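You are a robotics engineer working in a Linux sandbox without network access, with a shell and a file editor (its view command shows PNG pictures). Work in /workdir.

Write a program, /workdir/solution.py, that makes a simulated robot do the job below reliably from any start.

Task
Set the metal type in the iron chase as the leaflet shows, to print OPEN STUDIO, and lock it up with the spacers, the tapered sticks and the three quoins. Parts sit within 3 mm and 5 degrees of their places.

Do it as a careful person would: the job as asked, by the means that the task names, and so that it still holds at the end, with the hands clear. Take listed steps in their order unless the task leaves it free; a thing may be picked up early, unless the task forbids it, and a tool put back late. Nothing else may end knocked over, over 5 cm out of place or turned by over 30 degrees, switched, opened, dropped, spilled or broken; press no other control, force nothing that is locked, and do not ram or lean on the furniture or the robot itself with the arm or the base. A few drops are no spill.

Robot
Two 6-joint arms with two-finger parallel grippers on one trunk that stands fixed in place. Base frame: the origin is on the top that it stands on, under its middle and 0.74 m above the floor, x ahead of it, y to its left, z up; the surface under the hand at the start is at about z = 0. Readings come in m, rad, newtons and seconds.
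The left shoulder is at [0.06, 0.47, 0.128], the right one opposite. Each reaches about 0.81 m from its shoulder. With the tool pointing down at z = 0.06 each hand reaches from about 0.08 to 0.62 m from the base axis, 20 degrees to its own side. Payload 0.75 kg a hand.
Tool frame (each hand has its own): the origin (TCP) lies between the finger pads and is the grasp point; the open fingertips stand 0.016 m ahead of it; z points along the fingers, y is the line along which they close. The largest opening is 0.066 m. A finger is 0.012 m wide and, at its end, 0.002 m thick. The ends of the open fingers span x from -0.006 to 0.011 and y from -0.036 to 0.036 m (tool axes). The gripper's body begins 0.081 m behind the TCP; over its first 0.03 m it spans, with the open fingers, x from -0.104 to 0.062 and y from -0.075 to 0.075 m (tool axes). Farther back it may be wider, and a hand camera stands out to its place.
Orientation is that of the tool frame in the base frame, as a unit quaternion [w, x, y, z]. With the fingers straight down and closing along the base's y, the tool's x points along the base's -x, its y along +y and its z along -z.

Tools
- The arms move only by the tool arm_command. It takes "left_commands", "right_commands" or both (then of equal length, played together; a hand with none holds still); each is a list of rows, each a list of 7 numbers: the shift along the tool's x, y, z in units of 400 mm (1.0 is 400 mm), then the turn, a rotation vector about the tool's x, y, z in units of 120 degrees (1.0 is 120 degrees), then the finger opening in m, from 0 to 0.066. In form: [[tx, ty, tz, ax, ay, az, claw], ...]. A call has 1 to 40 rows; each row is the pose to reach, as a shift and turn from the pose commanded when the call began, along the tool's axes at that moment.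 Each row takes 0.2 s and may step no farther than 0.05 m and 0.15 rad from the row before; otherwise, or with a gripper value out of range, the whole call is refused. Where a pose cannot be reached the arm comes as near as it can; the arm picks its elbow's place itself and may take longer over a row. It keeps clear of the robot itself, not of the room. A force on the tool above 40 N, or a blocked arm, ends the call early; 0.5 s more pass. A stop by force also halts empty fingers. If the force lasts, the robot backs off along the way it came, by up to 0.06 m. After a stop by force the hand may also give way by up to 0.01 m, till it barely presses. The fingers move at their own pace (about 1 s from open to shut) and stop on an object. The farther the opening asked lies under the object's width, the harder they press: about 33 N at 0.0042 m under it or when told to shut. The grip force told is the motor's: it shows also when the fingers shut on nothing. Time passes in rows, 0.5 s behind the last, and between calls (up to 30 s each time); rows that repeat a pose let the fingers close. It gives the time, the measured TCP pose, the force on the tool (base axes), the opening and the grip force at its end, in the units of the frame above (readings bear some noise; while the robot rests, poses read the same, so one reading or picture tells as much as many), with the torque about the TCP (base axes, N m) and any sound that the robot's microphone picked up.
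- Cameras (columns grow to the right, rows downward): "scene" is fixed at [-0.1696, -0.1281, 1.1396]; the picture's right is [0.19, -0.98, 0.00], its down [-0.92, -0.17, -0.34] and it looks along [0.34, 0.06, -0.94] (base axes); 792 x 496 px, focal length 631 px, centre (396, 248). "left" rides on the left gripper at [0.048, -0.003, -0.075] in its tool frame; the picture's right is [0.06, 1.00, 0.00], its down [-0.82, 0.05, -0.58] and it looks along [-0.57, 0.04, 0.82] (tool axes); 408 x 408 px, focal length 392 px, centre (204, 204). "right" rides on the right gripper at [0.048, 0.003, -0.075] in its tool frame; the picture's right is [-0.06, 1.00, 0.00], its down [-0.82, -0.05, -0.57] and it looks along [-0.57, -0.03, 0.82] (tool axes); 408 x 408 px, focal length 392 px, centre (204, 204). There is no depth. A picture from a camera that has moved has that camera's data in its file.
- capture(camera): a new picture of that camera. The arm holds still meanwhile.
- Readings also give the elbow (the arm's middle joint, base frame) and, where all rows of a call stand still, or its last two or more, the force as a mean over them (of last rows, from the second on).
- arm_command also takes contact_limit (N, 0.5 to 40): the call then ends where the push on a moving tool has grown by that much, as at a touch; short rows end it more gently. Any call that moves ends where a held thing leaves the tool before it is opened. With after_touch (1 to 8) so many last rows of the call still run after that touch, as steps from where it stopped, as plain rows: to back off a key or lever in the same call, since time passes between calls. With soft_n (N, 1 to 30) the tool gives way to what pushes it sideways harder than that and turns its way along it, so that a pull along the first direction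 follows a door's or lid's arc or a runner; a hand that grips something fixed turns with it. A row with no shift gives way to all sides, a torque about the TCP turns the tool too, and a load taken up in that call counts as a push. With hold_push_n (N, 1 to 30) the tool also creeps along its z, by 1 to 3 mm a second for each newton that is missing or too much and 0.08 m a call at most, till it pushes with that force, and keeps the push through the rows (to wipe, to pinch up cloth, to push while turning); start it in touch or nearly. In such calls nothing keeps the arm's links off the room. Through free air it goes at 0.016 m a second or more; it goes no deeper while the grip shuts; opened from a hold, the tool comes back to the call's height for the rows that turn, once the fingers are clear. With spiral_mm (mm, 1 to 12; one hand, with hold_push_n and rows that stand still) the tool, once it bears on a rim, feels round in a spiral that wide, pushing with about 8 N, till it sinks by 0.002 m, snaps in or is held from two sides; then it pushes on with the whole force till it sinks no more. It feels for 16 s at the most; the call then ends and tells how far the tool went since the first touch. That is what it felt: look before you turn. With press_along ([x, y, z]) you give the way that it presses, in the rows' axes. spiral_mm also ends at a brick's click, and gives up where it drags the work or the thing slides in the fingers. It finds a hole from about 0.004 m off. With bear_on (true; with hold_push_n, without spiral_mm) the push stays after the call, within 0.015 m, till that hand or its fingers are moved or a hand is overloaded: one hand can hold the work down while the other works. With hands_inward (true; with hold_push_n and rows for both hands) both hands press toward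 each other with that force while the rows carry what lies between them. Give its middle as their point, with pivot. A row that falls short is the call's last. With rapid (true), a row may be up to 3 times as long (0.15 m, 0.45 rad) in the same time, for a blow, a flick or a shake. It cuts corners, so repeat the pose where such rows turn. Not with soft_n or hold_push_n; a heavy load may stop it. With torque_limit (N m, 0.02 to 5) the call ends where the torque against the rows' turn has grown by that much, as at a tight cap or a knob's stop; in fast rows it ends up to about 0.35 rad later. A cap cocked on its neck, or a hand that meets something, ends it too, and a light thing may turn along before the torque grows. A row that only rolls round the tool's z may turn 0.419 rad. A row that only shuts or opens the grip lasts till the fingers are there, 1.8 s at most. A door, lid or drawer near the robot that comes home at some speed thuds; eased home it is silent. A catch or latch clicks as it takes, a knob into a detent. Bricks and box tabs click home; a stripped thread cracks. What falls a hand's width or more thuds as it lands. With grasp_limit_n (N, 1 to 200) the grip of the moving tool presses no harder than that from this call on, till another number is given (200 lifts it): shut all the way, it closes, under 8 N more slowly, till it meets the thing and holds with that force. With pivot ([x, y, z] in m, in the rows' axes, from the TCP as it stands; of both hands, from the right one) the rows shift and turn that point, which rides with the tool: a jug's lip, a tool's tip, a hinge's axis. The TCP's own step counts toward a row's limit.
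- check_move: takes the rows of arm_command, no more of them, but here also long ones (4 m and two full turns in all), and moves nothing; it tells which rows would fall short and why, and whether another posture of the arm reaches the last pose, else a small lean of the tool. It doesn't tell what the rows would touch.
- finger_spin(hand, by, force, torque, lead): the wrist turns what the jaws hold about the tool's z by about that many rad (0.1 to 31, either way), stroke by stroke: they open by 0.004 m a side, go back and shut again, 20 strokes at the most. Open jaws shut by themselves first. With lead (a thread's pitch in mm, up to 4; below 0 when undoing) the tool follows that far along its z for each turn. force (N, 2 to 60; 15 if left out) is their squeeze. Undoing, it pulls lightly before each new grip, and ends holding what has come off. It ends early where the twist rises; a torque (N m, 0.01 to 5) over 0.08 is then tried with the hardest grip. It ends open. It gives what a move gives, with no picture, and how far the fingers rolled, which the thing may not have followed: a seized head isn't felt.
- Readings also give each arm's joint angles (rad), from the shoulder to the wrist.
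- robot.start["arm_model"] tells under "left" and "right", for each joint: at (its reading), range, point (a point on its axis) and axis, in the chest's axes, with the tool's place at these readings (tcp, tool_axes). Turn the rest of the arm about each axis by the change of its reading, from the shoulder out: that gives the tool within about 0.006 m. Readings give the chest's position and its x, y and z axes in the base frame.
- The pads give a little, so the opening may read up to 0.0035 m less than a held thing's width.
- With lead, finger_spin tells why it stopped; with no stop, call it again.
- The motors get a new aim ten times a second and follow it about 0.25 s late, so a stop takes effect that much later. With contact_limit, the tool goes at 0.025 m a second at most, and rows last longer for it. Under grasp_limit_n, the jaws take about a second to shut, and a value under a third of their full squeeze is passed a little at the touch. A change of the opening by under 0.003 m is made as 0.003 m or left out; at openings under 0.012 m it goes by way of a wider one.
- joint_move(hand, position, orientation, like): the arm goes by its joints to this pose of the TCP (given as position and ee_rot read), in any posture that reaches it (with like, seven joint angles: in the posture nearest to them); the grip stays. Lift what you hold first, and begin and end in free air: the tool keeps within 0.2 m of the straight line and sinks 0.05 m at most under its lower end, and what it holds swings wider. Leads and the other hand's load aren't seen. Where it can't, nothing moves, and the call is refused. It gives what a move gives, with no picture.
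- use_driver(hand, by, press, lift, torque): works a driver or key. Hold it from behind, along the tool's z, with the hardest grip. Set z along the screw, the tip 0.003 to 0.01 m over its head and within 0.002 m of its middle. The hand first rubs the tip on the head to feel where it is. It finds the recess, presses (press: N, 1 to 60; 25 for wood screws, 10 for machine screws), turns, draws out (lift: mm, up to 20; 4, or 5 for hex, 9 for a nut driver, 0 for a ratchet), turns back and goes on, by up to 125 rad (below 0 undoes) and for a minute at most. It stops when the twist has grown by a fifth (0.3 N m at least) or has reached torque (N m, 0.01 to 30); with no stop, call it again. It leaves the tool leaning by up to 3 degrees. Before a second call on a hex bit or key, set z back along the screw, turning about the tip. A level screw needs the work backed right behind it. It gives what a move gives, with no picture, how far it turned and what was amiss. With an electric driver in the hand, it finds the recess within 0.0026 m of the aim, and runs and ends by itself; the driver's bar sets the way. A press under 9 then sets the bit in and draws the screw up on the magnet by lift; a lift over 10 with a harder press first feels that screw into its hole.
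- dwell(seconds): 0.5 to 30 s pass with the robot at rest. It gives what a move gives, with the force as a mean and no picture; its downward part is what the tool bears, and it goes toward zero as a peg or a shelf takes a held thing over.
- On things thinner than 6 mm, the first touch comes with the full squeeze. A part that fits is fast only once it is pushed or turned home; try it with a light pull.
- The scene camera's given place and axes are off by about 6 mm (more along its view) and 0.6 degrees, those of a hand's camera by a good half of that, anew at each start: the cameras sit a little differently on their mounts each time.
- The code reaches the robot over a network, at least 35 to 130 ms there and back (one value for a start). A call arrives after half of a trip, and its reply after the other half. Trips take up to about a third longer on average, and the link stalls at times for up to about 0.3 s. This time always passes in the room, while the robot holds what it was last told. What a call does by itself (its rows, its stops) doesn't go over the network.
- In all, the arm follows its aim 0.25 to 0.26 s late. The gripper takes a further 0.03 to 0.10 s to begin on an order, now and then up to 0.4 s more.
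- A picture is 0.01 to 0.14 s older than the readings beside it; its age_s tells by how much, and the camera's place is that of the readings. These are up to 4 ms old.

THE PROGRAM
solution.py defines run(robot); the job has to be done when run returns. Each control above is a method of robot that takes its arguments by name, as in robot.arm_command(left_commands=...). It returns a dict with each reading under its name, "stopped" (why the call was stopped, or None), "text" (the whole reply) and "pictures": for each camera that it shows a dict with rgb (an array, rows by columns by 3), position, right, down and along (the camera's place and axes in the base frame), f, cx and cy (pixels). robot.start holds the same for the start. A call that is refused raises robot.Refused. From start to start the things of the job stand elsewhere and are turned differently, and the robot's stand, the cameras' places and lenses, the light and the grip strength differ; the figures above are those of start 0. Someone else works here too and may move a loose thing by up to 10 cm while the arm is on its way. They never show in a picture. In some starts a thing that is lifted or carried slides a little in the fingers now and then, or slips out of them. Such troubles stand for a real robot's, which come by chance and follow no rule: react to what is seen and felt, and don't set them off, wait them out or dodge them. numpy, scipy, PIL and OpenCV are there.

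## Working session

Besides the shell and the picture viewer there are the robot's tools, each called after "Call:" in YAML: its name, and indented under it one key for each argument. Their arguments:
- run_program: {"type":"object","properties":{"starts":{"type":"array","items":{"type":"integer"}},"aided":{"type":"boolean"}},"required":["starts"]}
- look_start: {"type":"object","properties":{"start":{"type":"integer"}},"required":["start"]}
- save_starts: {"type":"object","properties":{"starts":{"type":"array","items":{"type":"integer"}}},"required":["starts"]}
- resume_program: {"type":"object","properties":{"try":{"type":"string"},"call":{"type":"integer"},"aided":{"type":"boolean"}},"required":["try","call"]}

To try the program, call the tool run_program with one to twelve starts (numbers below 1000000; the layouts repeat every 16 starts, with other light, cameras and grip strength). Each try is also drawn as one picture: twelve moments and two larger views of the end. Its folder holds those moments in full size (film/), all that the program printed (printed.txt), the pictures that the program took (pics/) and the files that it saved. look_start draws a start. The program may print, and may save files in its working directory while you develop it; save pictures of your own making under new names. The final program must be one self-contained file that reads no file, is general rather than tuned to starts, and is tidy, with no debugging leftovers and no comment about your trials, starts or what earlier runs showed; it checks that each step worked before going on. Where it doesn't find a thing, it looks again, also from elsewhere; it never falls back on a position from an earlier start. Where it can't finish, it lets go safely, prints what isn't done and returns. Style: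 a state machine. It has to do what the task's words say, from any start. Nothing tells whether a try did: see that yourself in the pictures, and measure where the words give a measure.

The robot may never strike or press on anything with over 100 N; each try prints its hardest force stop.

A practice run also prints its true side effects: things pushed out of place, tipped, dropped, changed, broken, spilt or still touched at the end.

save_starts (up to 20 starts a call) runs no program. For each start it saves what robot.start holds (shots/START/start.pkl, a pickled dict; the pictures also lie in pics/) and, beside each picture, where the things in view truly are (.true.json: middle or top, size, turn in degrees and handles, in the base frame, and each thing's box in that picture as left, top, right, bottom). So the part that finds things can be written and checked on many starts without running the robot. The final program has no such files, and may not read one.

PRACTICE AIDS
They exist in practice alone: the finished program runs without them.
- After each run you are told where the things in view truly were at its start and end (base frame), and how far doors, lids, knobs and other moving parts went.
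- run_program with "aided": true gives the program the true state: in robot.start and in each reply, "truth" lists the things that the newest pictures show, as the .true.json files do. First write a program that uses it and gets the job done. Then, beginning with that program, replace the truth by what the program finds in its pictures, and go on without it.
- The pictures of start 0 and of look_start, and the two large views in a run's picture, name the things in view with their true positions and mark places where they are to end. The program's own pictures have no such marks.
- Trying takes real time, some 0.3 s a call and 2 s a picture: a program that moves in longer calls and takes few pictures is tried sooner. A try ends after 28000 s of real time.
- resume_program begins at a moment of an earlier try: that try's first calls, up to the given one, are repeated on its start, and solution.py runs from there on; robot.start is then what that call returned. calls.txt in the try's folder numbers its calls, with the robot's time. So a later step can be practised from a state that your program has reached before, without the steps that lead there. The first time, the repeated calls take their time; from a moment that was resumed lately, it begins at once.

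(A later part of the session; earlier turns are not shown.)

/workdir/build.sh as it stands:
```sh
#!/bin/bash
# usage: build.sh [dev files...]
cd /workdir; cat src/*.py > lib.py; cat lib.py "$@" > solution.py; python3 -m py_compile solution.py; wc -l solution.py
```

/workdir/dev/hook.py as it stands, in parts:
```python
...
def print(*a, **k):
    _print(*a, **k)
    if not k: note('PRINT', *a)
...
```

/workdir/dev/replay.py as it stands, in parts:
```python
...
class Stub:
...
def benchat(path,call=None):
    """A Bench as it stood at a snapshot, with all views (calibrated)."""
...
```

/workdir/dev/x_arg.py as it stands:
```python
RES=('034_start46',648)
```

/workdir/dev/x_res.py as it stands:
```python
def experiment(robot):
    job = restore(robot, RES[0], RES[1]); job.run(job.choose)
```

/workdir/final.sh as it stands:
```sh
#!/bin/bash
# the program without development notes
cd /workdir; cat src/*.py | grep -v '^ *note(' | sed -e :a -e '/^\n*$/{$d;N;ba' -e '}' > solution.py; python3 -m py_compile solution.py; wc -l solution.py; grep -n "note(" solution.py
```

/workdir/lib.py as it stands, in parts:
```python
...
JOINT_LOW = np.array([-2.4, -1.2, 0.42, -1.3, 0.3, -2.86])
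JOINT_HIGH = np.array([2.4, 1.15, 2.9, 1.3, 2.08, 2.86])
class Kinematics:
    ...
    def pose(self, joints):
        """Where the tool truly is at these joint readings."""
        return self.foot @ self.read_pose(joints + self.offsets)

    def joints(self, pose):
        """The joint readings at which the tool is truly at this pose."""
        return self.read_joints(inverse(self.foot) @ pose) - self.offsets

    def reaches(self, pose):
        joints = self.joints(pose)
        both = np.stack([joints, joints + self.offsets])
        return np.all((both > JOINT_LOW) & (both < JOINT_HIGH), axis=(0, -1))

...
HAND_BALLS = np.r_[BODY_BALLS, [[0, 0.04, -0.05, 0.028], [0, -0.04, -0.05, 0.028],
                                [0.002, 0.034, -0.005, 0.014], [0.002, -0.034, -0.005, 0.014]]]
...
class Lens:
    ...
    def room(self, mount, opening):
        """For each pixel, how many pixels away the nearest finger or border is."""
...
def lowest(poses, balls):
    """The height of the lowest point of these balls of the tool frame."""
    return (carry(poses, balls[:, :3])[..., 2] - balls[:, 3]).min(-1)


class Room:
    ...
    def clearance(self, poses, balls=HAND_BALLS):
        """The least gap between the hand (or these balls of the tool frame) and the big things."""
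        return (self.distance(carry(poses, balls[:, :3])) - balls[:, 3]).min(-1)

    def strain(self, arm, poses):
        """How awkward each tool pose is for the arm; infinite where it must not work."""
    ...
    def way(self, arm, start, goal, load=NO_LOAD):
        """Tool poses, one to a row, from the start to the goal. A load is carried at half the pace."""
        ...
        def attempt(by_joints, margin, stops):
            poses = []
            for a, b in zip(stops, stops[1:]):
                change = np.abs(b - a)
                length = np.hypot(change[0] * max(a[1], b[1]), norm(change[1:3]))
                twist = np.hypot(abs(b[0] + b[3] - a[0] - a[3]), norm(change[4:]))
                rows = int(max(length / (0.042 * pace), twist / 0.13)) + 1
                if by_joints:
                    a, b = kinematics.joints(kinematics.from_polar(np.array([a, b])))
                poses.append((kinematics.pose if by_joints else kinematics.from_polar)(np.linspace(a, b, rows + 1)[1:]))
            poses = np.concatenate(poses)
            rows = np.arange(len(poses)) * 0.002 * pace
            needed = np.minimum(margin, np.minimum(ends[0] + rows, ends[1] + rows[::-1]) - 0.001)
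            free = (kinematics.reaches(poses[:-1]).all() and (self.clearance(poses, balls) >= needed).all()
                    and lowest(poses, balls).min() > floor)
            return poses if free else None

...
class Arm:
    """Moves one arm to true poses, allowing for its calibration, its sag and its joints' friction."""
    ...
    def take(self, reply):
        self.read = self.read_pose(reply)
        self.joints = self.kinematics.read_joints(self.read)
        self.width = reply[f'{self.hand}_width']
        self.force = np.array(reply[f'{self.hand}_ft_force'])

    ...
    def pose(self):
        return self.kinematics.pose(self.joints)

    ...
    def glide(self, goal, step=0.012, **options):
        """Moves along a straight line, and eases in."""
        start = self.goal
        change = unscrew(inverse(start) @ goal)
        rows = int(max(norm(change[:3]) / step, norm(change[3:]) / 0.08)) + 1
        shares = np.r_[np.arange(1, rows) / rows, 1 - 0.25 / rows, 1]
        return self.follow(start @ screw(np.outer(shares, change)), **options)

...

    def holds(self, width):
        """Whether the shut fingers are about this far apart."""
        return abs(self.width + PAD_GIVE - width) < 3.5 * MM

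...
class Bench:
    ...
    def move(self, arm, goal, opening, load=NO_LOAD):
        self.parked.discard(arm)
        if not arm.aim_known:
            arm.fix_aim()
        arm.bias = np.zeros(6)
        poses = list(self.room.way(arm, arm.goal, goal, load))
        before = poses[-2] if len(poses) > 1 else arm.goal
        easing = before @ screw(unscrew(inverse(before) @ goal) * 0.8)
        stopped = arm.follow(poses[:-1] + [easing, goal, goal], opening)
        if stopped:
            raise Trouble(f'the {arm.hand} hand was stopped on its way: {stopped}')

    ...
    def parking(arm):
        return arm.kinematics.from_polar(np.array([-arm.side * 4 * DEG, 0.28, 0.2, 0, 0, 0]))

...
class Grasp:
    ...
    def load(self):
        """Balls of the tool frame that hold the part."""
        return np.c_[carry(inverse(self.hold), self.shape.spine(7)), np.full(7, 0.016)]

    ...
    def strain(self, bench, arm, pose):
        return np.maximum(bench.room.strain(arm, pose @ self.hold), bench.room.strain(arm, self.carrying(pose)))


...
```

Call:
run_program:
  starts: [57,58,59,61,62,63,64,68]

```text
start 57: the program ran to its end; ended at 1378 s after 875 calls; force stops 0; side effects: none; picture: runs/038_start57/film.png
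truly, at the start (base frame, m): iron chase middle [0.232, -0.071, 0.012], turned -5.0 degrees; short spacer bar middle [0.396, -0.362, 0.008], turned 178.0 degrees; long spacer bar middle [0.09, -0.269, 0.008], turned 96.0 degrees; star block middle [0.391, 0.178, 0.012], turned -146.0 degrees; letter n block middle [0.142, 0.093, 0.012], turned -158.0 degrees; letter e block middle [0.305, 0.292, 0.012], turned -50.0 degrees; letter p block middle [0.438, 0.341, 0.012], turned -92.0 degrees; star block middle [0.087, 0.141, 0.012], turned -21.0 degrees; letter o block middle [0.279, 0.225, 0.012], turned 88.0 degrees; letter i block middle [0.456, 0.11, 0.012], turned 40.0 degrees; letter d block middle [0.225, 0.121, 0.012], turned 134.0 degrees; letter u block middle [0.333, 0.396, 0.012], turned 60.0 degrees; letter t block middle [0.32, 0.147, 0.012], turned -50.0 degrees; letter s block middle [0.457, 0.224, 0.012], turned -107.0 degrees; thin spacer strip middle [0.203, -0.243, 0.008], turned -143.0 degrees; long tapered stick middle [0.233, -0.412, 0.008], turned 168.0 degrees
truly, at the end (base frame, m): iron chase middle [0.232, -0.071, 0.012], turned -5.0 degrees; short spacer bar middle [0.138, -0.039, 0.016], turned -5.0 degrees; long spacer bar middle [0.225, -0.002, 0.016], turned -5.0 degrees; star block middle [0.159, -0.025, 0.02], turned -5.0 degrees; letter n block middle [0.185, -0.028, 0.02], turned 175.0 degrees; letter e block middle [0.211, -0.03, 0.02], turned -5.0 degrees; letter p block middle [0.235, -0.032, 0.02], turned -5.0 degrees; letter o block middle [0.158, -0.075, 0.02], turned -5.0 degrees; star block middle [0.287, -0.037, 0.02], turned 175.0 degrees; letter o block middle [0.261, -0.035, 0.02], turned -5.0 degrees; letter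 i block middle [0.18, -0.077, 0.02], turned -5.0 degrees; letter d block middle [0.201, -0.079, 0.02], turned -5.0 degrees; letter u block middle [0.228, -0.082, 0.02], turned -5.0 degrees; letter t block middle [0.255, -0.085, 0.02], turned -5.0 degrees; letter s block middle [0.28, -0.087, 0.02], turned -5.0 degrees; thin spacer strip middle [0.22, -0.056, 0.016], turned -5.0 degrees
Trouble: the O block is not where it was.
Trouble: forced drop of the T block.
Trouble: forced drop of the long stick.
Trouble: forced drop of the green quoin.
The forme is set and locked up.
real 783 s, cpu 140 s, done 20

start 58: the program ran to its end; ended at 1131 s after 854 calls; force stops 0; side effects: none; picture: runs/038_start58/film.png
truly, at the start (base frame, m): iron chase middle [0.285, -0.02, 0.012], turned -90.0 degrees; short spacer bar middle [0.406, -0.193, 0.008], turned 86.0 degrees; long spacer bar middle [0.427, -0.054, 0.008], turned 95.0 degrees; star block middle [0.143, 0.122, 0.012], turned 54.0 degrees; letter n block middle [0.45, 0.131, 0.012], turned -88.0 degrees; letter e block middle [0.076, 0.239, 0.012], turned 47.0 degrees; letter p block middle [0.18, 0.346, 0.012], turned 41.0 degrees; letter o block middle [0.087, -0.024, 0.012], turned 102.0 degrees; star block middle [0.303, 0.375, 0.012], turned -120.0 degrees; letter o block middle [0.307, 0.437, 0.012], turned 96.0 degrees; letter i block middle [0.369, 0.172, 0.012], turned -125.0 degrees; letter d block middle [0.589, 0.283, 0.012], turned -103.0 degrees; letter u block middle [0.038, 0.32, 0.012], turned -8.0 degrees; letter t block middle [0.215, 0.164, 0.012], turned -175.0 degrees; letter s block middle [0.37, 0.253, 0.012], turned 134.0 degrees; thin spacer strip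 middle [0.061, -0.132, 0.008], turned -142.0 degrees
truly, at the end (base frame, m): iron chase middle [0.285, -0.02, 0.012], turned -90.0 degrees; short spacer bar middle [0.307, 0.076, 0.016], turned 90.0 degrees; long spacer bar middle [0.353, -0.007, 0.016], turned -90.0 degrees; star block middle [0.323, -0.072, 0.02], turned 90.0 degrees; letter n block middle [0.323, 0.031, 0.02], turned 90.0 degrees; letter e block middle [0.323, 0.004, 0.02], turned -90.0 degrees; letter p block middle [0.323, -0.02, 0.02], turned -90.0 degrees; letter o block middle [0.324, -0.046, 0.02], turned -90.0 degrees; star block middle [0.323, 0.057, 0.02], turned -90.0 degrees; letter o block middle [0.273, 0.053, 0.02], turned -90.0 degrees; letter i block middle [0.273, 0.031, 0.02], turned -90.0 degrees; letter d block middle [0.273, 0.009, 0.02], turned -90.0 degrees; letter u block middle [0.306, -0.167, 0.012], turned 30.0 degrees; letter t block middle [0.215, 0.164, 0.012], turned -175.0 degrees; letter s block middle [0.37, 0.253, 0.012], turned 134.0 degrees; thin spacer strip middle [0.298, -0.007, 0.016], turned -90.0 degrees
Trouble: forced drop of the short spacer.
Trouble: forced drop of the thin strip.
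Trouble: forced drop of the I block.
Trouble: forced drop of the D block.
Trouble: forced drop of the U block.
Trouble: the left hand was stopped on its way: row 3 (row 3: joint 6 at its end (1 is at the shoulder); short by 0.02 m and 0.07 rad).
Trouble: the left hand was stopped on its way: row 1 (row 1: joint 6 at its end (1 is at the shoulder); short by 0.034 m and 0.122 rad).
Trouble: the left hand was stopped on its way: row 1 (row 1: joint 6 at its end (1 is at the shoulder); short by 0.036 m and 0.122 rad).
Trouble: the left hand was stopped on its way: row 1 (row 1: joint 6 at its end (1 is at the shoulder); short by 0.035 m and 0.122 rad).
Trouble: the left hand was stopped on its way: row 1 (row 1: joint 6 at its end (1 is at the shoulder); short by 0.037 m and 0.122 rad).
Trouble: the left hand was stopped on its way: row 1 (row 1: joint 6 at its end (1 is at the shoulder); short by 0.036 m and 0.122 rad).
Trouble: the left hand was stopped on its way: row 1 (row 1: joint 6 at its end (1 is at the shoulder); short by 0.036 m and 0.122 rad).
Trouble: the left hand was stopped on its way: row 1 (row 1: joint 6 at its end (1 is at the shoulder); short by 0.035 m and 0.122 rad).
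Trouble: the left hand was stopped on its way: row 1 (row 1: joint 6 at its end (1 is at the shoulder); short by 0.035 m and 0.122 rad).
Trouble: the left hand was stopped on its way: row 1 (row 1: joint 6 at its end (1 is at the shoulder); short by 0.035 m and 0.122 rad).
Trouble: the left hand was stopped on its way: row 1 (row 1: joint 6 at its end (1 is at the shoulder); short by 0.035 m and 0.122 rad).
The hands are not clear: the left hand was stopped on its way: row 1 (row 1: joint 6 at its end (1 is at the shoulder); short by 0.038 m and 0.122 rad).
Not done: U block, T block, S block, short stick, long stick, green quoin, red quoin, blue quoin.
real 647 s, cpu 112 s, done 12

start 59: the program ran to its end; ended at 1587 s after 984 calls; force stops 0; side effects: none; picture: runs/038_start59/film.png
truly, at the start (base frame, m): iron chase middle [0.203, -0.047, 0.012], turned 67.0 degrees; short spacer bar middle [0.241, -0.409, 0.008], turned -141.0 degrees; long spacer bar middle [0.502, -0.375, 0.008], turned 72.0 degrees; star block middle [0.083, 0.136, 0.012], turned 2.0 degrees; letter n block middle [0.379, 0.397, 0.012], turned -30.0 degrees; letter e block middle [0.251, 0.303, 0.012], turned 125.0 degrees; letter p block middle [0.387, 0.157, 0.012], turned 46.0 degrees; letter o block middle [0.304, 0.152, 0.012], turned -176.0 degrees; star block middle [0.044, 0.297, 0.012], turned 64.0 degrees; letter o block middle [0.142, 0.167, 0.012], turned -168.0 degrees; letter i block middle [0.223, 0.156, 0.012], turned -54.0 degrees; letter d block middle [0.464, 0.126, 0.012], turned 159.0 degrees; letter u block middle [0.361, 0.228, 0.012], turned 54.0 degrees; letter t block middle [0.401, 0.091, 0.012], turned 136.0 degrees; letter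 s block middle [0.159, 0.323, 0.012], turned -157.0 degrees; thin spacer strip middle [0.179, -0.278, 0.008], turned -123.0 degrees
truly, at the end (base frame, m): iron chase middle [0.203, -0.047, 0.012], turned 67.0 degrees; short spacer bar middle [0.145, -0.127, 0.016], turned 67.0 degrees; long spacer bar middle [0.135, -0.033, 0.016], turned -113.0 degrees; star block middle [0.187, 0.015, 0.02], turned -113.0 degrees; letter n block middle [0.147, -0.079, 0.02], turned 67.0 degrees; letter e block middle [0.158, -0.055, 0.02], turned 67.0 degrees; letter p block middle [0.167, -0.033, 0.02], turned 67.0 degrees; letter o block middle [0.177, -0.008, 0.02], turned 67.0 degrees; star block middle [0.137, -0.103, 0.02], turned -113.0 degrees; letter o block middle [0.185, -0.119, 0.02], turned 67.0 degrees; letter i block middle [0.193, -0.099, 0.02], turned 67.0 degrees; letter d block middle [0.202, -0.08, 0.02], turned 67.0 degrees; letter u block middle [0.212, -0.054, 0.02], turned 67.0 degrees; letter t block middle [0.223, -0.029, 0.02], turned 67.0 degrees; letter s block middle [0.233, -0.006, 0.02], turned 67.0 degrees; thin spacer strip middle [0.185, -0.054, 0.016], turned -113.0 degrees
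Trouble: forced drop of the short spacer.
Trouble: forced drop of the D block.
Trouble: forced drop of the T block.
Trouble: forced drop of the short stick.
Trouble: forced drop of the green quoin.
Trouble: forced drop of the red quoin.
The forme is set and locked up.
real 848 s, cpu 135 s, done 20

start 61: the program ran to its end; ended at 1583 s after 940 calls; force stops 0; side effects: none; picture: runs/038_start61/film.png
truly, at the start (base frame, m): iron chase middle [0.279, -0.025, 0.012], turned -90.0 degrees; short spacer bar middle [0.432, -0.219, 0.008], turned 88.0 degrees; long spacer bar middle [0.232, -0.227, 0.008], turned 20.0 degrees; star block middle [0.153, 0.111, 0.012], turned -18.0 degrees; letter n block middle [0.315, 0.159, 0.012], turned 117.0 degrees; letter e block middle [0.466, 0.072, 0.012], turned 78.0 degrees; letter p block middle [0.494, 0.21, 0.012], turned 94.0 degrees; letter o block middle [0.123, -0.01, 0.012], turned -68.0 degrees; star block middle [0.164, 0.176, 0.012], turned 166.0 degrees; letter o block middle [0.037, 0.289, 0.012], turned -107.0 degrees; letter d block middle [0.406, -0.04, 0.012], turned -91.0 degrees; letter u block middle [0.248, 0.278, 0.012], turned -130.0 degrees; letter t block middle [0.244, 0.196, 0.012], turned 170.0 degrees; letter s block middle [0.316, 0.425, 0.012], turned 102.0 degrees; thin spacer strip middle [0.263, -0.283, 0.008], turned -2.0 degrees; long tapered stick middle [0.432, -0.475, 0.008], turned 138.0 degrees
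truly, at the end (base frame, m): iron chase middle [0.279, -0.025, 0.012], turned -90.0 degrees; short spacer bar middle [0.302, 0.071, 0.016], turned 90.0 degrees; long spacer bar middle [0.347, -0.013, 0.016], turned 90.0 degrees; star block middle [0.318, 0.052, 0.02], turned 90.0 degrees; letter n block middle [0.318, 0.026, 0.02], turned 90.0 degrees; letter e block middle [0.318, -0.001, 0.02], turned -90.0 degrees; letter p block middle [0.318, -0.025, 0.02], turned -90.0 degrees; letter o block middle [0.317, -0.051, 0.02], turned 90.0 degrees; star block middle [0.317, -0.077, 0.02], turned -90.0 degrees; letter o block middle [0.268, 0.048, 0.02], turned -90.0 degrees; letter i block middle [0.268, 0.026, 0.02], turned -90.0 degrees; letter d block middle [0.268, 0.005, 0.02], turned -90.0 degrees; letter u block middle [0.267, -0.022, 0.02], turned -90.0 degrees; letter t block middle [0.267, -0.049, 0.02], turned -90.0 degrees; letter s block middle [0.267, -0.075, 0.02], turned -90.0 degrees; thin spacer strip middle [0.293, -0.012, 0.016], turned -90.0 degrees
Trouble: forced drop of the E block.
Trouble: forced drop of the thin strip.
Trouble: the right hand was stopped as it rose: stopped in row 5 (right hand): the held thing left the tool; the commanded pose is now the measured one.
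Trouble: forced drop of the blue quoin.
Trouble: the right hand was stopped as it rose: stopped in row 5 (right hand): the held thing left the tool; the commanded pose is now the measured one.
The forme is set and locked up.
real 865 s, cpu 144 s, done 20

start 62: the program ran to its end; ended at 1494 s after 890 calls; force stops 0; side effects: none; picture: runs/038_start62/film.png
truly, at the start (base frame, m): iron chase middle [0.285, -0.07, 0.012], turned -90.0 degrees; short spacer bar middle [0.072, -0.13, 0.008], turned -58.0 degrees; long spacer bar middle [0.323, -0.266, 0.008], turned -159.0 degrees; star block middle [0.141, 0.328, 0.012], turned -148.0 degrees; letter n block middle [0.306, 0.412, 0.012], turned -129.0 degrees; letter e block middle [0.447, -0.071, 0.012], turned 69.0 degrees; letter p block middle [0.113, 0.03, 0.012], turned 7.0 degrees; letter o block middle [0.057, 0.333, 0.012], turned 13.0 degrees; star block middle [0.391, 0.218, 0.012], turned 97.0 degrees; letter o block middle [0.303, 0.308, 0.012], turned -128.0 degrees; letter i block middle [0.386, 0.126, 0.012], turned -114.0 degrees; letter d block middle [0.208, 0.247, 0.012], turned 60.0 degrees; letter u block middle [0.403, 0.304, 0.012], turned -31.0 degrees; letter t block middle [0.42, 0.08, 0.012], turned 95.0 degrees; letter s block middle [0.098, 0.128, 0.012], turned -19.0 degrees; thin spacer strip middle [0.537, -0.395, 0.008], turned -70.0 degrees
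truly, at the end (base frame, m): iron chase middle [0.285, -0.07, 0.012], turned -90.0 degrees; short spacer bar middle [0.307, 0.026, 0.016], turned -90.0 degrees; long spacer bar middle [0.353, -0.057, 0.016], turned -90.0 degrees; star block middle [0.324, 0.007, 0.02], turned -90.0 degrees; letter n block middle [0.324, -0.019, 0.02], turned -90.0 degrees; letter e block middle [0.324, -0.046, 0.02], turned -90.0 degrees; letter p block middle [0.324, -0.069, 0.02], turned -90.0 degrees; letter o block middle [0.324, -0.096, 0.02], turned 90.0 degrees; star block middle [0.324, -0.122, 0.02], turned -90.0 degrees; letter o block middle [0.274, 0.003, 0.02], turned -90.0 degrees; letter i block middle [0.274, -0.019, 0.02], turned -90.0 degrees; letter d block middle [0.274, -0.04, 0.02], turned -90.0 degrees; letter u block middle [0.273, -0.067, 0.02], turned -90.0 degrees; letter t block middle [0.273, -0.094, 0.02], turned -90.0 degrees; letter s block middle [0.274, -0.12, 0.02], turned -90.0 degrees; thin spacer strip middle [0.299, -0.057, 0.016], turned 90.0 degrees
Trouble: forced drop of the thin strip.
Trouble: the I block is not where it was.
Trouble: forced drop of the U block.
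Trouble: forced drop of the short stick.
Trouble: forced drop of the long stick.
The forme is set and locked up.
real 853 s, cpu 159 s, done 20

start 63: the program ran to its end; ended at 1882 s after 1332 calls; force stops 0; side effects: none; picture: runs/038_start63/film.png
truly, at the start (base frame, m): iron chase middle [0.286, -0.012, 0.012], turned -91.0 degrees; short spacer bar middle [0.447, -0.05, 0.008], turned -180.0 degrees; long spacer bar middle [0.136, -0.248, 0.008], turned 7.0 degrees; star block middle [0.318, 0.227, 0.012], turned -18.0 degrees; letter n block middle [0.299, 0.302, 0.012], turned 133.0 degrees; letter e block middle [0.416, 0.359, 0.012], turned -72.0 degrees; letter p block middle [0.2, 0.149, 0.012], turned 112.0 degrees; letter o block middle [0.42, 0.097, 0.012], turned 86.0 degrees; star block middle [0.039, 0.084, 0.012], turned 83.0 degrees; letter o block middle [0.235, 0.22, 0.012], turned 77.0 degrees; letter i block middle [0.106, 0.303, 0.012], turned -95.0 degrees; letter d block middle [0.101, 0.027, 0.012], turned 124.0 degrees; letter u block middle [0.348, 0.382, 0.012], turned 165.0 degrees; letter t block middle [0.177, 0.29, 0.012], turned -24.0 degrees; letter s block middle [0.39, 0.3, 0.012], turned -125.0 degrees; thin spacer strip middle [0.349, -0.227, 0.008], turned -95.0 degrees
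truly, at the end (base frame, m): iron chase middle [0.286, -0.012, 0.012], turned -91.0 degrees; short spacer bar middle [0.309, 0.084, 0.016], turned 89.0 degrees; long spacer bar middle [0.354, 0.0, 0.016], turned 89.0 degrees; star block middle [0.325, 0.064, 0.02], turned 89.0 degrees; letter n block middle [0.325, 0.039, 0.02], turned -91.0 degrees; letter e block middle [0.325, 0.012, 0.02], turned -91.0 degrees; letter p block middle [0.324, -0.012, 0.02], turned -91.0 degrees; letter o block middle [0.275, 0.061, 0.02], turned -91.0 degrees; star block middle [0.324, -0.064, 0.02], turned 89.0 degrees; letter o block middle [0.324, -0.038, 0.02], turned 89.0 degrees; letter i block middle [0.275, 0.039, 0.02], turned -91.0 degrees; letter d block middle [0.275, 0.018, 0.02], turned -91.0 degrees; letter u block middle [0.274, -0.009, 0.02], turned -91.0 degrees; letter t block middle [0.274, -0.036, 0.02], turned -91.0 degrees; letter s block middle [0.274, -0.062, 0.02], turned -91.0 degrees; thin spacer strip middle [0.299, 0.001, 0.016], turned -91.0 degrees
Trouble: the left hand was stopped as it rose: stopped in row 5 (left hand): the held thing left the tool; the commanded pose is now the measured one.
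Trouble: forced drop of the short spacer.
Trouble: the left hand was stopped on its way: stopped in row 7 (left hand): the held thing left the tool; the commanded pose is now the measured one.
Trouble: the N block is not where it was.
Trouble: forced drop of the E block.
Trouble: forced drop of the star block.
Trouble: forced drop of the O block.
Trouble: forced drop of the D block.
Trouble: forced drop of the green quoin.
Trouble: forced drop of the red quoin.
Trouble: forced drop of the blue quoin.
Trouble: the right hand was stopped as it rose: stopped in row 5 (right hand): the held thing left the tool; the commanded pose is now the measured one.
Trouble: the blue quoin lies the other way round.
The forme is set and locked up.
real 986 s, cpu 182 s, done 20

start 64: the program ran to its end; ended at 1708 s after 1006 calls; force stops 0; side effects: none; picture: runs/038_start64/film.png
truly, at the start (base frame, m): iron chase middle [0.266, -0.03, 0.012], turned -96.0 degrees; short spacer bar middle [0.331, -0.285, 0.008], turned -46.0 degrees; long spacer bar middle [0.112, 0.076, 0.008], turned 69.0 degrees; star block middle [0.383, 0.244, 0.012], turned -139.0 degrees; letter n block middle [0.3, 0.299, 0.012], turned -86.0 degrees; letter e block middle [0.277, 0.377, 0.012], turned -88.0 degrees; letter p block middle [0.278, 0.139, 0.012], turned 16.0 degrees; letter o block middle [0.451, 0.355, 0.012], turned 67.0 degrees; star block middle [0.18, 0.356, 0.012], turned -48.0 degrees; letter o block middle [0.037, 0.273, 0.012], turned -76.0 degrees; letter i block middle [0.103, -0.114, 0.012], turned -99.0 degrees; letter d block middle [0.419, 0.457, 0.012], turned 18.0 degrees; letter u block middle [0.374, 0.183, 0.012], turned 60.0 degrees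; letter t block middle [0.182, 0.279, 0.012], turned 81.0 degrees; letter s block middle [0.094, 0.292, 0.012], turned -171.0 degrees; thin spacer strip middle [0.472, -0.43, 0.008], turned 81.0 degrees
truly, at the end (base frame, m): iron chase middle [0.266, -0.03, 0.012], turned -96.0 degrees; short spacer bar middle [0.299, 0.063, 0.016], turned 84.0 degrees; long spacer bar middle [0.335, -0.024, 0.016], turned 84.0 degrees; star block middle [0.313, 0.042, 0.02], turned -96.0 degrees; letter n block middle [0.31, 0.016, 0.02], turned 84.0 degrees; letter e block middle [0.307, -0.01, 0.02], turned -96.0 degrees; letter p block middle [0.305, -0.034, 0.02], turned -96.0 degrees; letter o block middle [0.262, 0.044, 0.02], turned 84.0 degrees; star block middle [0.299, -0.085, 0.02], turned 84.0 degrees; letter o block middle [0.302, -0.06, 0.02], turned 84.0 degrees; letter i block middle [0.26, 0.022, 0.02], turned -96.0 degrees; letter d block middle [0.258, 0.001, 0.02], turned -96.0 degrees; letter u block middle [0.255, -0.026, 0.02], turned -96.0 degrees; letter t block middle [0.252, -0.053, 0.02], turned -96.0 degrees; letter s block middle [0.25, -0.079, 0.02], turned -96.0 degrees; thin spacer strip middle [0.281, -0.019, 0.016], turned 84.0 degrees
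Trouble: forced drop of the E block.
Trouble: forced drop of the P block.
Trouble: forced drop of the star block.
Trouble: the star block is not where it was.
Trouble: the star block is not where it was.
Trouble: forced drop of the T block.
Trouble: forced drop of the short stick.
The forme is set and locked up.
real 932 s, cpu 177 s, done 20

start 68: the program ran to its end; ended at 1436 s after 888 calls; force stops 0; side effects: none; picture: runs/038_start68/film.png
truly, at the start (base frame, m): iron chase middle [0.312, -0.015, 0.012], turned 9.0 degrees; short spacer bar middle [0.403, -0.242, 0.008], turned 105.0 degrees; long spacer bar middle [0.251, -0.177, 0.008], turned -10.0 degrees; star block middle [0.271, 0.169, 0.012], turned -132.0 degrees; letter n block middle [0.128, -0.08, 0.012], turned 20.0 degrees; letter e block middle [0.467, 0.168, 0.012], turned 23.0 degrees; letter o block middle [0.48, 0.256, 0.012], turned -146.0 degrees; star block middle [0.349, 0.22, 0.012], turned 47.0 degrees; letter o block middle [0.262, 0.468, 0.012], turned -102.0 degrees; letter i block middle [0.025, 0.227, 0.012], turned -4.0 degrees; letter d block middle [0.074, 0.074, 0.012], turned -73.0 degrees; letter u block middle [0.2, 0.138, 0.012], turned 123.0 degrees; letter t block middle [0.169, 0.221, 0.012], turned 144.0 degrees; letter s block middle [0.407, 0.149, 0.012], turned -162.0 degrees; thin spacer strip middle [0.373, -0.306, 0.008], turned 179.0 degrees; long tapered stick middle [0.054, -0.26, 0.008], turned -115.0 degrees
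truly, at the end (base frame, m): iron chase middle [0.312, -0.015, 0.012], turned 9.0 degrees; short spacer bar middle [0.213, -0.007, 0.016], turned -171.0 degrees; long spacer bar middle [0.289, 0.05, 0.016], turned -171.0 degrees; star block middle [0.357, 0.031, 0.02], turned 9.0 degrees; letter n block middle [0.256, 0.015, 0.02], turned -171.0 degrees; letter e block middle [0.282, 0.019, 0.02], turned 9.0 degrees; letter p block middle [0.305, 0.023, 0.02], turned 9.0 degrees; letter o block middle [0.332, 0.027, 0.02], turned 9.0 degrees; star block middle [0.23, 0.012, 0.02], turned -171.0 degrees; letter o block middle [0.241, -0.037, 0.02], turned 9.0 degrees; letter i block middle [0.263, -0.034, 0.02], turned -171.0 degrees; letter d block middle [0.284, -0.031, 0.02], turned 9.0 degrees; letter u block middle [0.311, -0.027, 0.02], turned 9.0 degrees; letter t block middle [0.338, -0.023, 0.02], turned 9.0 degrees; letter s block middle [0.363, -0.019, 0.02], turned 9.0 degrees; thin spacer strip middle [0.297, -0.004, 0.016], turned 9.0 degrees
Trouble: forced drop of the long spacer.
Trouble: forced drop of the T block.
Trouble: forced drop of the short stick.
Trouble: forced drop of the long stick.
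The forme is set and locked up.
real 827 s, cpu 146 s, done 20
```

```bash
cd /workdir; awk '/forced drop of the U/{f=1} f{print; n++} n>26{exit}' runs/038_start58/log.txt | grep -v "block s0\|flip\|strip s0\|spacer s0" | cut -c1-200; cat > /tmp/t2.py <<'E'
from dev.replay import *
import re
d=pickle.load(open('runs/038_start58/rec.pkl','rb')); rec=d['rec']
first=next(n for n,(a,k,r) in enumerate(rec) if isinstance(r,dict) and any('out of reach' in x for x in r))
print(first, np.degrees(d['errors'][0][:6]))
r=Stub(); r.start=rec[0][2]; arm=Arm(r,'left')
print([ (k,v) for k,v in rec[0][2]['arm_model']['left'].items() if k=='range'])
for n in range(first-16,first+8):
    a,k,r=rec[n]
    if isinstance(r,dict) and 'left_position' in r:
        arm.take(r); print(n,a,[x[:5]+str(len(v)) for x,v in k.items() if 'comm' in x],np.array(r['left_joint angles']),arm.joints,r['left_position'])
    else: print(n,a)
E
./py /tmp/t2.py
```

```text
604 PRINT Trouble: forced drop of the U block.
617 locate U block [(4, 13, 0.77), (4, 13, 0.77), (4, 8, 0.63), (4, 8, 0.63), (5, 3, 0.34), (5, 2, 0.33)]
617 chase s0.84 n660 d[ 0.3 -0.1  0.3][-0.1  0.1  0. ]
795 plan U block left cost12.4 w42 lean140 MEET[280. -80. 160.] take w28 angle139 gap12.9
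801 grip l miss[ 0.1 -0.2  0.3] F[-1.   1.8  5.9] w41.4 0.042
811 meet l miss[0.8 1.1 0. ] F[ 0.6 -5.9 -6.2] w41.4 r miss[0.2 0.4 0.4] F[ 9.   3.8 -3.2] w41.8
813 taken True l miss[0.8 1.1 0. ] F[ 0.6 -5.9 -6.2] w41.4 r miss[ 0.7 -1.  -5. ] F[ 3.6  3.2 -0.2] w27.5 0.028
816 EXTRA left hand out of reach, approached as far as the arm can row 3 (row 3: joint 6 at its end (1 is at the shoulder); short by 0.02 m and 0.07 rad)
816 PRINT Trouble: the left hand was stopped on its way: row 3 (row 3: joint 6 at its end (1 is at the shoulder); short by 0.02 m and 0.07 rad).
819 EXTRA left hand out of reach, approached as far as the arm can row 1 (row 1: joint 6 at its end (1 is at the shoulder); short by 0.034 m and 0.122 rad)
819 PRINT Trouble: the left hand was stopped on its way: row 1 (row 1: joint 6 at its end (1 is at the shoulder); short by 0.034 m and 0.122 rad).
822 EXTRA left hand out of reach, approached as far as the arm can row 1 (row 1: joint 6 at its end (1 is at the shoulder); short by 0.036 m and 0.122 rad)
822 PRINT Trouble: the left hand was stopped on its way: row 1 (row 1: joint 6 at its end (1 is at the shoulder); short by 0.036 m and 0.122 rad).
825 EXTRA left hand out of reach, approached as far as the arm can row 1 (row 1: joint 6 at its end (1 is at the shoulder); short by 0.035 m and 0.122 rad)
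816 [-0.226  0.051 -0.045  0.198  0.128 -1.544]
[('range', [[-3.05433, 3.05433], [-1.81514, 1.22173], [0.0, 0.0], [0.03491, 3.10669], [-3.05433, 3.05433], [-1.8326, 2.19911], [-3.05433, 3.05433]])]
800 arm_command ['left_4'] [ 1.08   0.569  0.     1.602  0.641  1.353 -2.295] [-1.081  0.569  1.602 -0.641  1.352  2.296] [0.1484, 0.0562, 0.0256]
801 arm_command ['left_1'] [ 1.08   0.571  0.     1.602  0.641  1.353 -2.295] [-1.081  0.569  1.604 -0.642  1.35   2.293] [0.1483, 0.0562, 0.0253]
802 arm_command ['left_5'] [ 1.082  0.503  0.     1.567  0.625  1.436 -2.231] [-1.081  0.503  1.567 -0.626  1.438  2.228] [0.1488, 0.0567, 0.0649]
803 arm_command ['left_16'] [ 1.086  0.454  0.     1.285  0.34   1.501 -0.115] [-1.087  0.454  1.283 -0.34   1.502  0.114] [0.2169, 0.029, 0.1343]
804 arm_command ['left_33'] [ 1.271  0.391  0.     1.499 -0.77   0.817 -1.187] [-1.27   0.392  1.498  0.769  0.818  1.186] [0.3201, -0.0266, 0.1463]
805 arm_command ['left_14'] [ 1.347  0.372  0.     1.63  -1.22   0.508 -1.937] [-1.347  0.372  1.629  1.216  0.509  1.941] [0.2781, -0.0768, 0.1573]
806 arm_command ['left_1'] [ 1.347  0.365  0.     1.628 -1.223  0.508 -1.939] [-1.348  0.364  1.629  1.223  0.509  1.939] [0.2781, -0.077, 0.1628]
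807 arm_command ['left_1'] [ 1.347  0.363  0.     1.623 -1.227  0.503 -1.932] [-1.347  0.362  1.623  1.22   0.503  1.937] [0.2776, -0.0789, 0.166]
808 arm_command ['right26'] [ 1.347  0.36   0.     1.621 -1.227  0.501 -1.932] [-1.347  0.359  1.62   1.223  0.502  1.935] [0.2776, -0.0796, 0.1692]
809 arm_command ['right8'] [ 1.347  0.358  0.     1.621 -1.227  0.501 -1.932] [-1.347  0.357  1.621  1.226  0.501  1.933] [0.2776, -0.0796, 0.1701]
810 arm_command ['right4'] [ 1.347  0.358  0.     1.62  -1.227  0.501 -1.932] [-1.347  0.357  1.621  1.226  0.5    1.931] [0.2776, -0.0797, 0.1706]
811 arm_command ['right1'] [ 1.347  0.358  0.     1.62  -1.227  0.501 -1.932] [-1.347  0.357  1.621  1.225  0.5    1.931] [0.2774, -0.0798, 0.1707]
812 arm_command ['right4'] [ 1.347  0.356  0.     1.62  -1.227  0.501 -1.932] [-1.348  0.356  1.619  1.226  0.502  1.932] [0.2775, -0.0799, 0.1716]
813 arm_command ['right1'] [ 1.346  0.356  0.     1.62  -1.227  0.501 -1.932] [-1.346  0.355  1.621  1.229  0.5    1.928] [0.2784, -0.0794, 0.1714]
814 arm_command ['left_1'] [ 1.346  0.356  0.     1.62  -1.23   0.501 -1.932] [-1.346  0.355  1.621  1.231  0.499  1.93 ] [0.2785, -0.0796, 0.1722]
815 arm_command ['left_7'] [ 1.415  0.185  0.     1.772 -1.208  0.567 -1.925] [-1.415  0.184  1.772  1.206  0.569  1.926] [0.2418, -0.0411, 0.2004]
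816 arm_command ['left_13'] [ 1.141 -0.086  0.     2.025 -0.337  0.295 -3.063] [-1.142 -0.086  2.025  0.338  0.296  3.06 ] [0.2739, 0.0489, 0.204]
817 arm_command ['right2'] [ 1.14  -0.087  0.     2.025 -0.318  0.295 -3.075] [-1.14  -0.087  2.026  0.325  0.296  3.068] [0.2739, 0.0492, 0.2038]
818 joint_move [] [ 1.14  -0.084  0.     2.03  -0.344  0.297 -3.054] [-1.141 -0.084  2.028  0.349  0.3    3.048] [0.2747, 0.0503, 0.2012]
819 arm_command ['left_14'] [ 1.141 -0.084  0.     2.03  -0.347  0.297 -3.051] [-1.141 -0.083  2.03   0.349  0.297  3.05 ] [0.2743, 0.0501, 0.2007]
820 arm_command ['right2'] [ 1.141 -0.084  0.     2.03  -0.346  0.297 -3.053] [-1.141 -0.083  2.031  0.35   0.296  3.049] [0.2743, 0.0502, 0.2002]
821 joint_move [] [ 1.141 -0.082  0.     2.035 -0.344  0.298 -3.053] [-1.141 -0.082  2.034  0.342  0.3    3.054] [0.2739, 0.0513, 0.1978]
822 arm_command ['left_15'] [ 1.141 -0.082  0.     2.035 -0.342  0.298 -3.056] [-1.14  -0.082  2.033  0.333  0.302  3.064] [0.2738, 0.0513, 0.1975]
823 arm_command ['right2'] [ 1.141 -0.082  0.     2.035 -0.351  0.298 -3.051] [-1.14  -0.082  2.033  0.343  0.302  3.059] [0.2743, 0.0516, 0.1975]
```

```bash
cd /workdir && cat > /tmp/e.py <<'E'
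from dev.ed import *
sub('55_room', """            free = (kinematics.reaches(poses[:-1]).all() and (self.clearance(poses, balls) >= needed).all()
                    and lowest(poses, balls).min() > floor)
""", """            # Between two rows, the wrist could roll through its end stop.
            jumps = np.abs(np.diff(kinematics.joints(np.r_[[start], poses]), axis=0))
            free = (kinematics.reaches(poses[:-1]).all() and jumps.max() < 1 and lowest(poses, balls).min() > floor
                    and (self.clearance(poses, balls) >= needed).all())
""")
sub('70_bench', """        arm.bias = np.zeros(6)
        poses = list(""", """        arm.bias = np.zeros(6)
        arm.unwind()
        poses = list(""")
sub('60_arm', """    def holds(self, width):""", """    def unwind(self):
        \"\"\"Brings joints that have got too near their ends back into their working range. Only in free air.\"\"\"
        if not self.kinematics.reaches(self.goal):
            margin = np.abs(self.kinematics.offsets) + 0.02
            self.glide(self.kinematics.pose(np.clip(self.wanted, JOINT_LOW + margin, JOINT_HIGH - margin)))

    def holds(self, width):""")
E
./py /tmp/e.py; python3 - <<'E'
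import pickle
d=pickle.load(open('/workdir/runs/038_start58/rec.pkl','rb')); print(sorted(d['snaps'])[-16:])
E
awk '/forced drop of the U/{f=1} f{print; n++} n>22{exit}' runs/038_start58/log.txt | cut -c1-150
```

```text
[310, 339, 376, 405, 423, 431, 462, 493, 504, 514, 548, 563, 569, 592, 605, 617]
604 PRINT Trouble: forced drop of the U block.
617 locate U block [(4, 13, 0.77), (4, 13, 0.77), (4, 8, 0.63), (4, 8, 0.63), (5, 3, 0.34), (5, 2, 0.33)]
617 chase s0.84 n660 d[ 0.3 -0.1  0.3][-0.1  0.1  0. ]
617 short spacer s0.76 n14 d[-0.3  0.6 -0. ][ 0.  -0.  -0.1] 0.6767
617 star block s0.74 n33 d[-0.4 -0.4  0. ][ 0.  -0.   0.1] 0.7585
617 N block s0.71 n120 d[-0.1 -0.4  0. ][-0.  0.  0.] 0.9998
617 E block s0.82 n92 d[-0.1  0.2  0. ][-0.   0.  -0.3] 0.9998
617 P block s0.73 n71 d[0.1 0.4 0. ][-0.   0.   0.5] 0.9998
617 thin strip s0.84 n31 d[ 0.2  0.5 -0. ][-0.  -0.   0.2] 0.9521
617 O block s0.83 n143 d[ 0.1 -0.1  0. ][-0.  -0.  -0.3] 0.9993
617 I block s0.69 n97 d[0.1 0.3 0. ][ 0.  -0.  -1.2] 0.9991
617 D block s0.80 n141 d[0.  0.4 0. ][-0.   0.  -0.7] 0.9998
617 flip U block 8.4 8.4 0.75 0.75
617 U block s0.75 n22 d[-0.2 -0.1  0. ][-0.  -0.  -0.3] 1
795 plan U block left cost12.4 w42 lean140 MEET[280. -80. 160.] take w28 angle139 gap12.9
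798 flip U block 4.2 4.2 0.75 0.75
798 U block s0.75 n10 d[1.2 0.3 0. ][-0. -0.  0.] 1
801 grip l miss[ 0.1 -0.2  0.3] F[-1.   1.8  5.9] w41.4 0.042
811 meet l miss[0.8 1.1 0. ] F[ 0.6 -5.9 -6.2] w41.4 r miss[0.2 0.4 0.4] F[ 9.   3.8 -3.2] w41.8
813 taken True l miss[0.8 1.1 0. ] F[ 0.6 -5.9 -6.2] w41.4 r miss[ 0.7 -1.  -5. ] F[ 3.6  3.2 -0.2] w27.5 0.028
816 EXTRA left hand out of reach, approached as far as the arm can row 3 (row 3: joint 6 at its end (1 is at the shoulder); short by 0.02 m and 0.07 r
816 PRINT Trouble: the left hand was stopped on its way: row 3 (row 3: joint 6 at its end (1 is at the shoulder); short by 0.02 m and 0.07 rad).
819 EXTRA left hand out of reach, approached as far as the arm can row 1 (row 1: joint 6 at its end (1 is at the shoulder); short by 0.034 m and 0.122
```

```bash
cd /workdir && ./build.sh dev/hook.py && cat > /tmp/t3.py <<'E'
from dev.replay import *
import time
b,views,d=benchat('runs/038_start58',617)
rng=np.random.default_rng(0)
for arm in b.arms:
    q=rng.uniform(JOINT_LOW,JOINT_HIGH,(400000,6)); T=arm.kinematics.pose(q)
    ok=(T[:,2,3]>0.06)&(T[:,2,3]<0.22)&(T[:,0,3]>0.03)&(T[:,0,3]<0.6)&(arm.side*T[:,1,3]>-0.15)&(arm.side*T[:,1,3]<0.5)&(T[:,2,2]<-0.3); T=T[ok]
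    T=T[np.isfinite(b.room.strain(arm,T))&(lowest(T,HAND_BALLS)>0.04)]; print(len(T))
    fails=0; t=time.time(); big=[]
    for k in range(300):
        a,c=T[2*k],(T[2*k+1] if k%2 else b.parking(arm))
        try:
            P=b.room.way(arm,a,c); big.append(np.abs(np.diff(arm.kinematics.joints(np.r_[[a],P]),axis=0)).max())
        except Trouble: fails+=1; print('fail',arm.kinematics.joints(a),arm.kinematics.joints(c),b.room.clearance(np.array([a,c])))
    print(arm.hand,fails,time.time()-t,np.percentile(big,[50,90,99,100]))
E
./py /tmp/t3.py | tail -22; echo "RES=('038_start58',617)" > dev/x_arg.py; ./build.sh dev/hook.py dev/x_res.py dev/x_arg.py
```

```text
2645 solution.py
16380
left 0 3.3895504474639893 [0.16  0.37  0.725 0.922]
15706
right 0 2.9922237396240234 [0.156 0.366 0.65  0.844]
2648 solution.py
```

Call:
resume_program:
  try: "038_start58"
  call: 617

```text
start 58: the program ran to its end; ended at 1629 s after 540 calls; force stops 0; side effects: none; picture: runs/039_start58/film.png
truly, at the start (base frame, m): iron chase middle [0.285, -0.02, 0.012], turned -90.0 degrees; short spacer bar middle [0.406, -0.193, 0.008], turned 86.0 degrees; long spacer bar middle [0.427, -0.054, 0.008], turned 95.0 degrees; star block middle [0.143, 0.122, 0.012], turned 54.0 degrees; letter n block middle [0.45, 0.131, 0.012], turned -88.0 degrees; letter e block middle [0.076, 0.239, 0.012], turned 47.0 degrees; letter p block middle [0.18, 0.346, 0.012], turned 41.0 degrees; letter o block middle [0.087, -0.024, 0.012], turned 102.0 degrees; star block middle [0.303, 0.375, 0.012], turned -120.0 degrees; letter o block middle [0.307, 0.437, 0.012], turned 96.0 degrees; letter i block middle [0.369, 0.172, 0.012], turned -125.0 degrees; letter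 d block middle [0.589, 0.283, 0.012], turned -103.0 degrees; letter u block middle [0.038, 0.32, 0.012], turned -8.0 degrees; letter t block middle [0.215, 0.164, 0.012], turned -175.0 degrees; letter s block middle [0.37, 0.253, 0.012], turned 134.0 degrees; thin spacer strip middle [0.061, -0.132, 0.008], turned -142.0 degrees
truly, at the end (base frame, m): iron chase middle [0.285, -0.02, 0.012], turned -90.0 degrees; short spacer bar middle [0.307, 0.076, 0.016], turned 90.0 degrees; long spacer bar middle [0.353, -0.007, 0.016], turned -90.0 degrees; star block middle [0.324, -0.072, 0.02], turned 90.0 degrees; letter n block middle [0.324, 0.031, 0.02], turned 90.0 degrees; letter e block middle [0.324, 0.004, 0.02], turned -90.0 degrees; letter p block middle [0.324, -0.019, 0.02], turned -90.0 degrees; letter o block middle [0.324, -0.046, 0.02], turned -90.0 degrees; star block middle [0.324, 0.057, 0.02], turned -90.0 degrees; letter o block middle [0.274, 0.053, 0.02], turned -90.0 degrees; letter i block middle [0.274, 0.031, 0.02], turned -90.0 degrees; letter d block middle [0.274, 0.01, 0.02], turned -90.0 degrees; letter u block middle [0.274, -0.017, 0.02], turned -90.0 degrees; letter t block middle [0.273, -0.044, 0.02], turned -90.0 degrees; letter s block middle [0.273, -0.07, 0.02], turned -90.0 degrees; thin spacer strip middle [0.299, -0.007, 0.016], turned -90.0 degrees
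The forme is set and locked up.
real 303 s, cpu 64 s, done 20
```

```bash
cd /workdir; ./build.sh dev/hook.py dev/drop.py
```

```text
2672 solution.py
```

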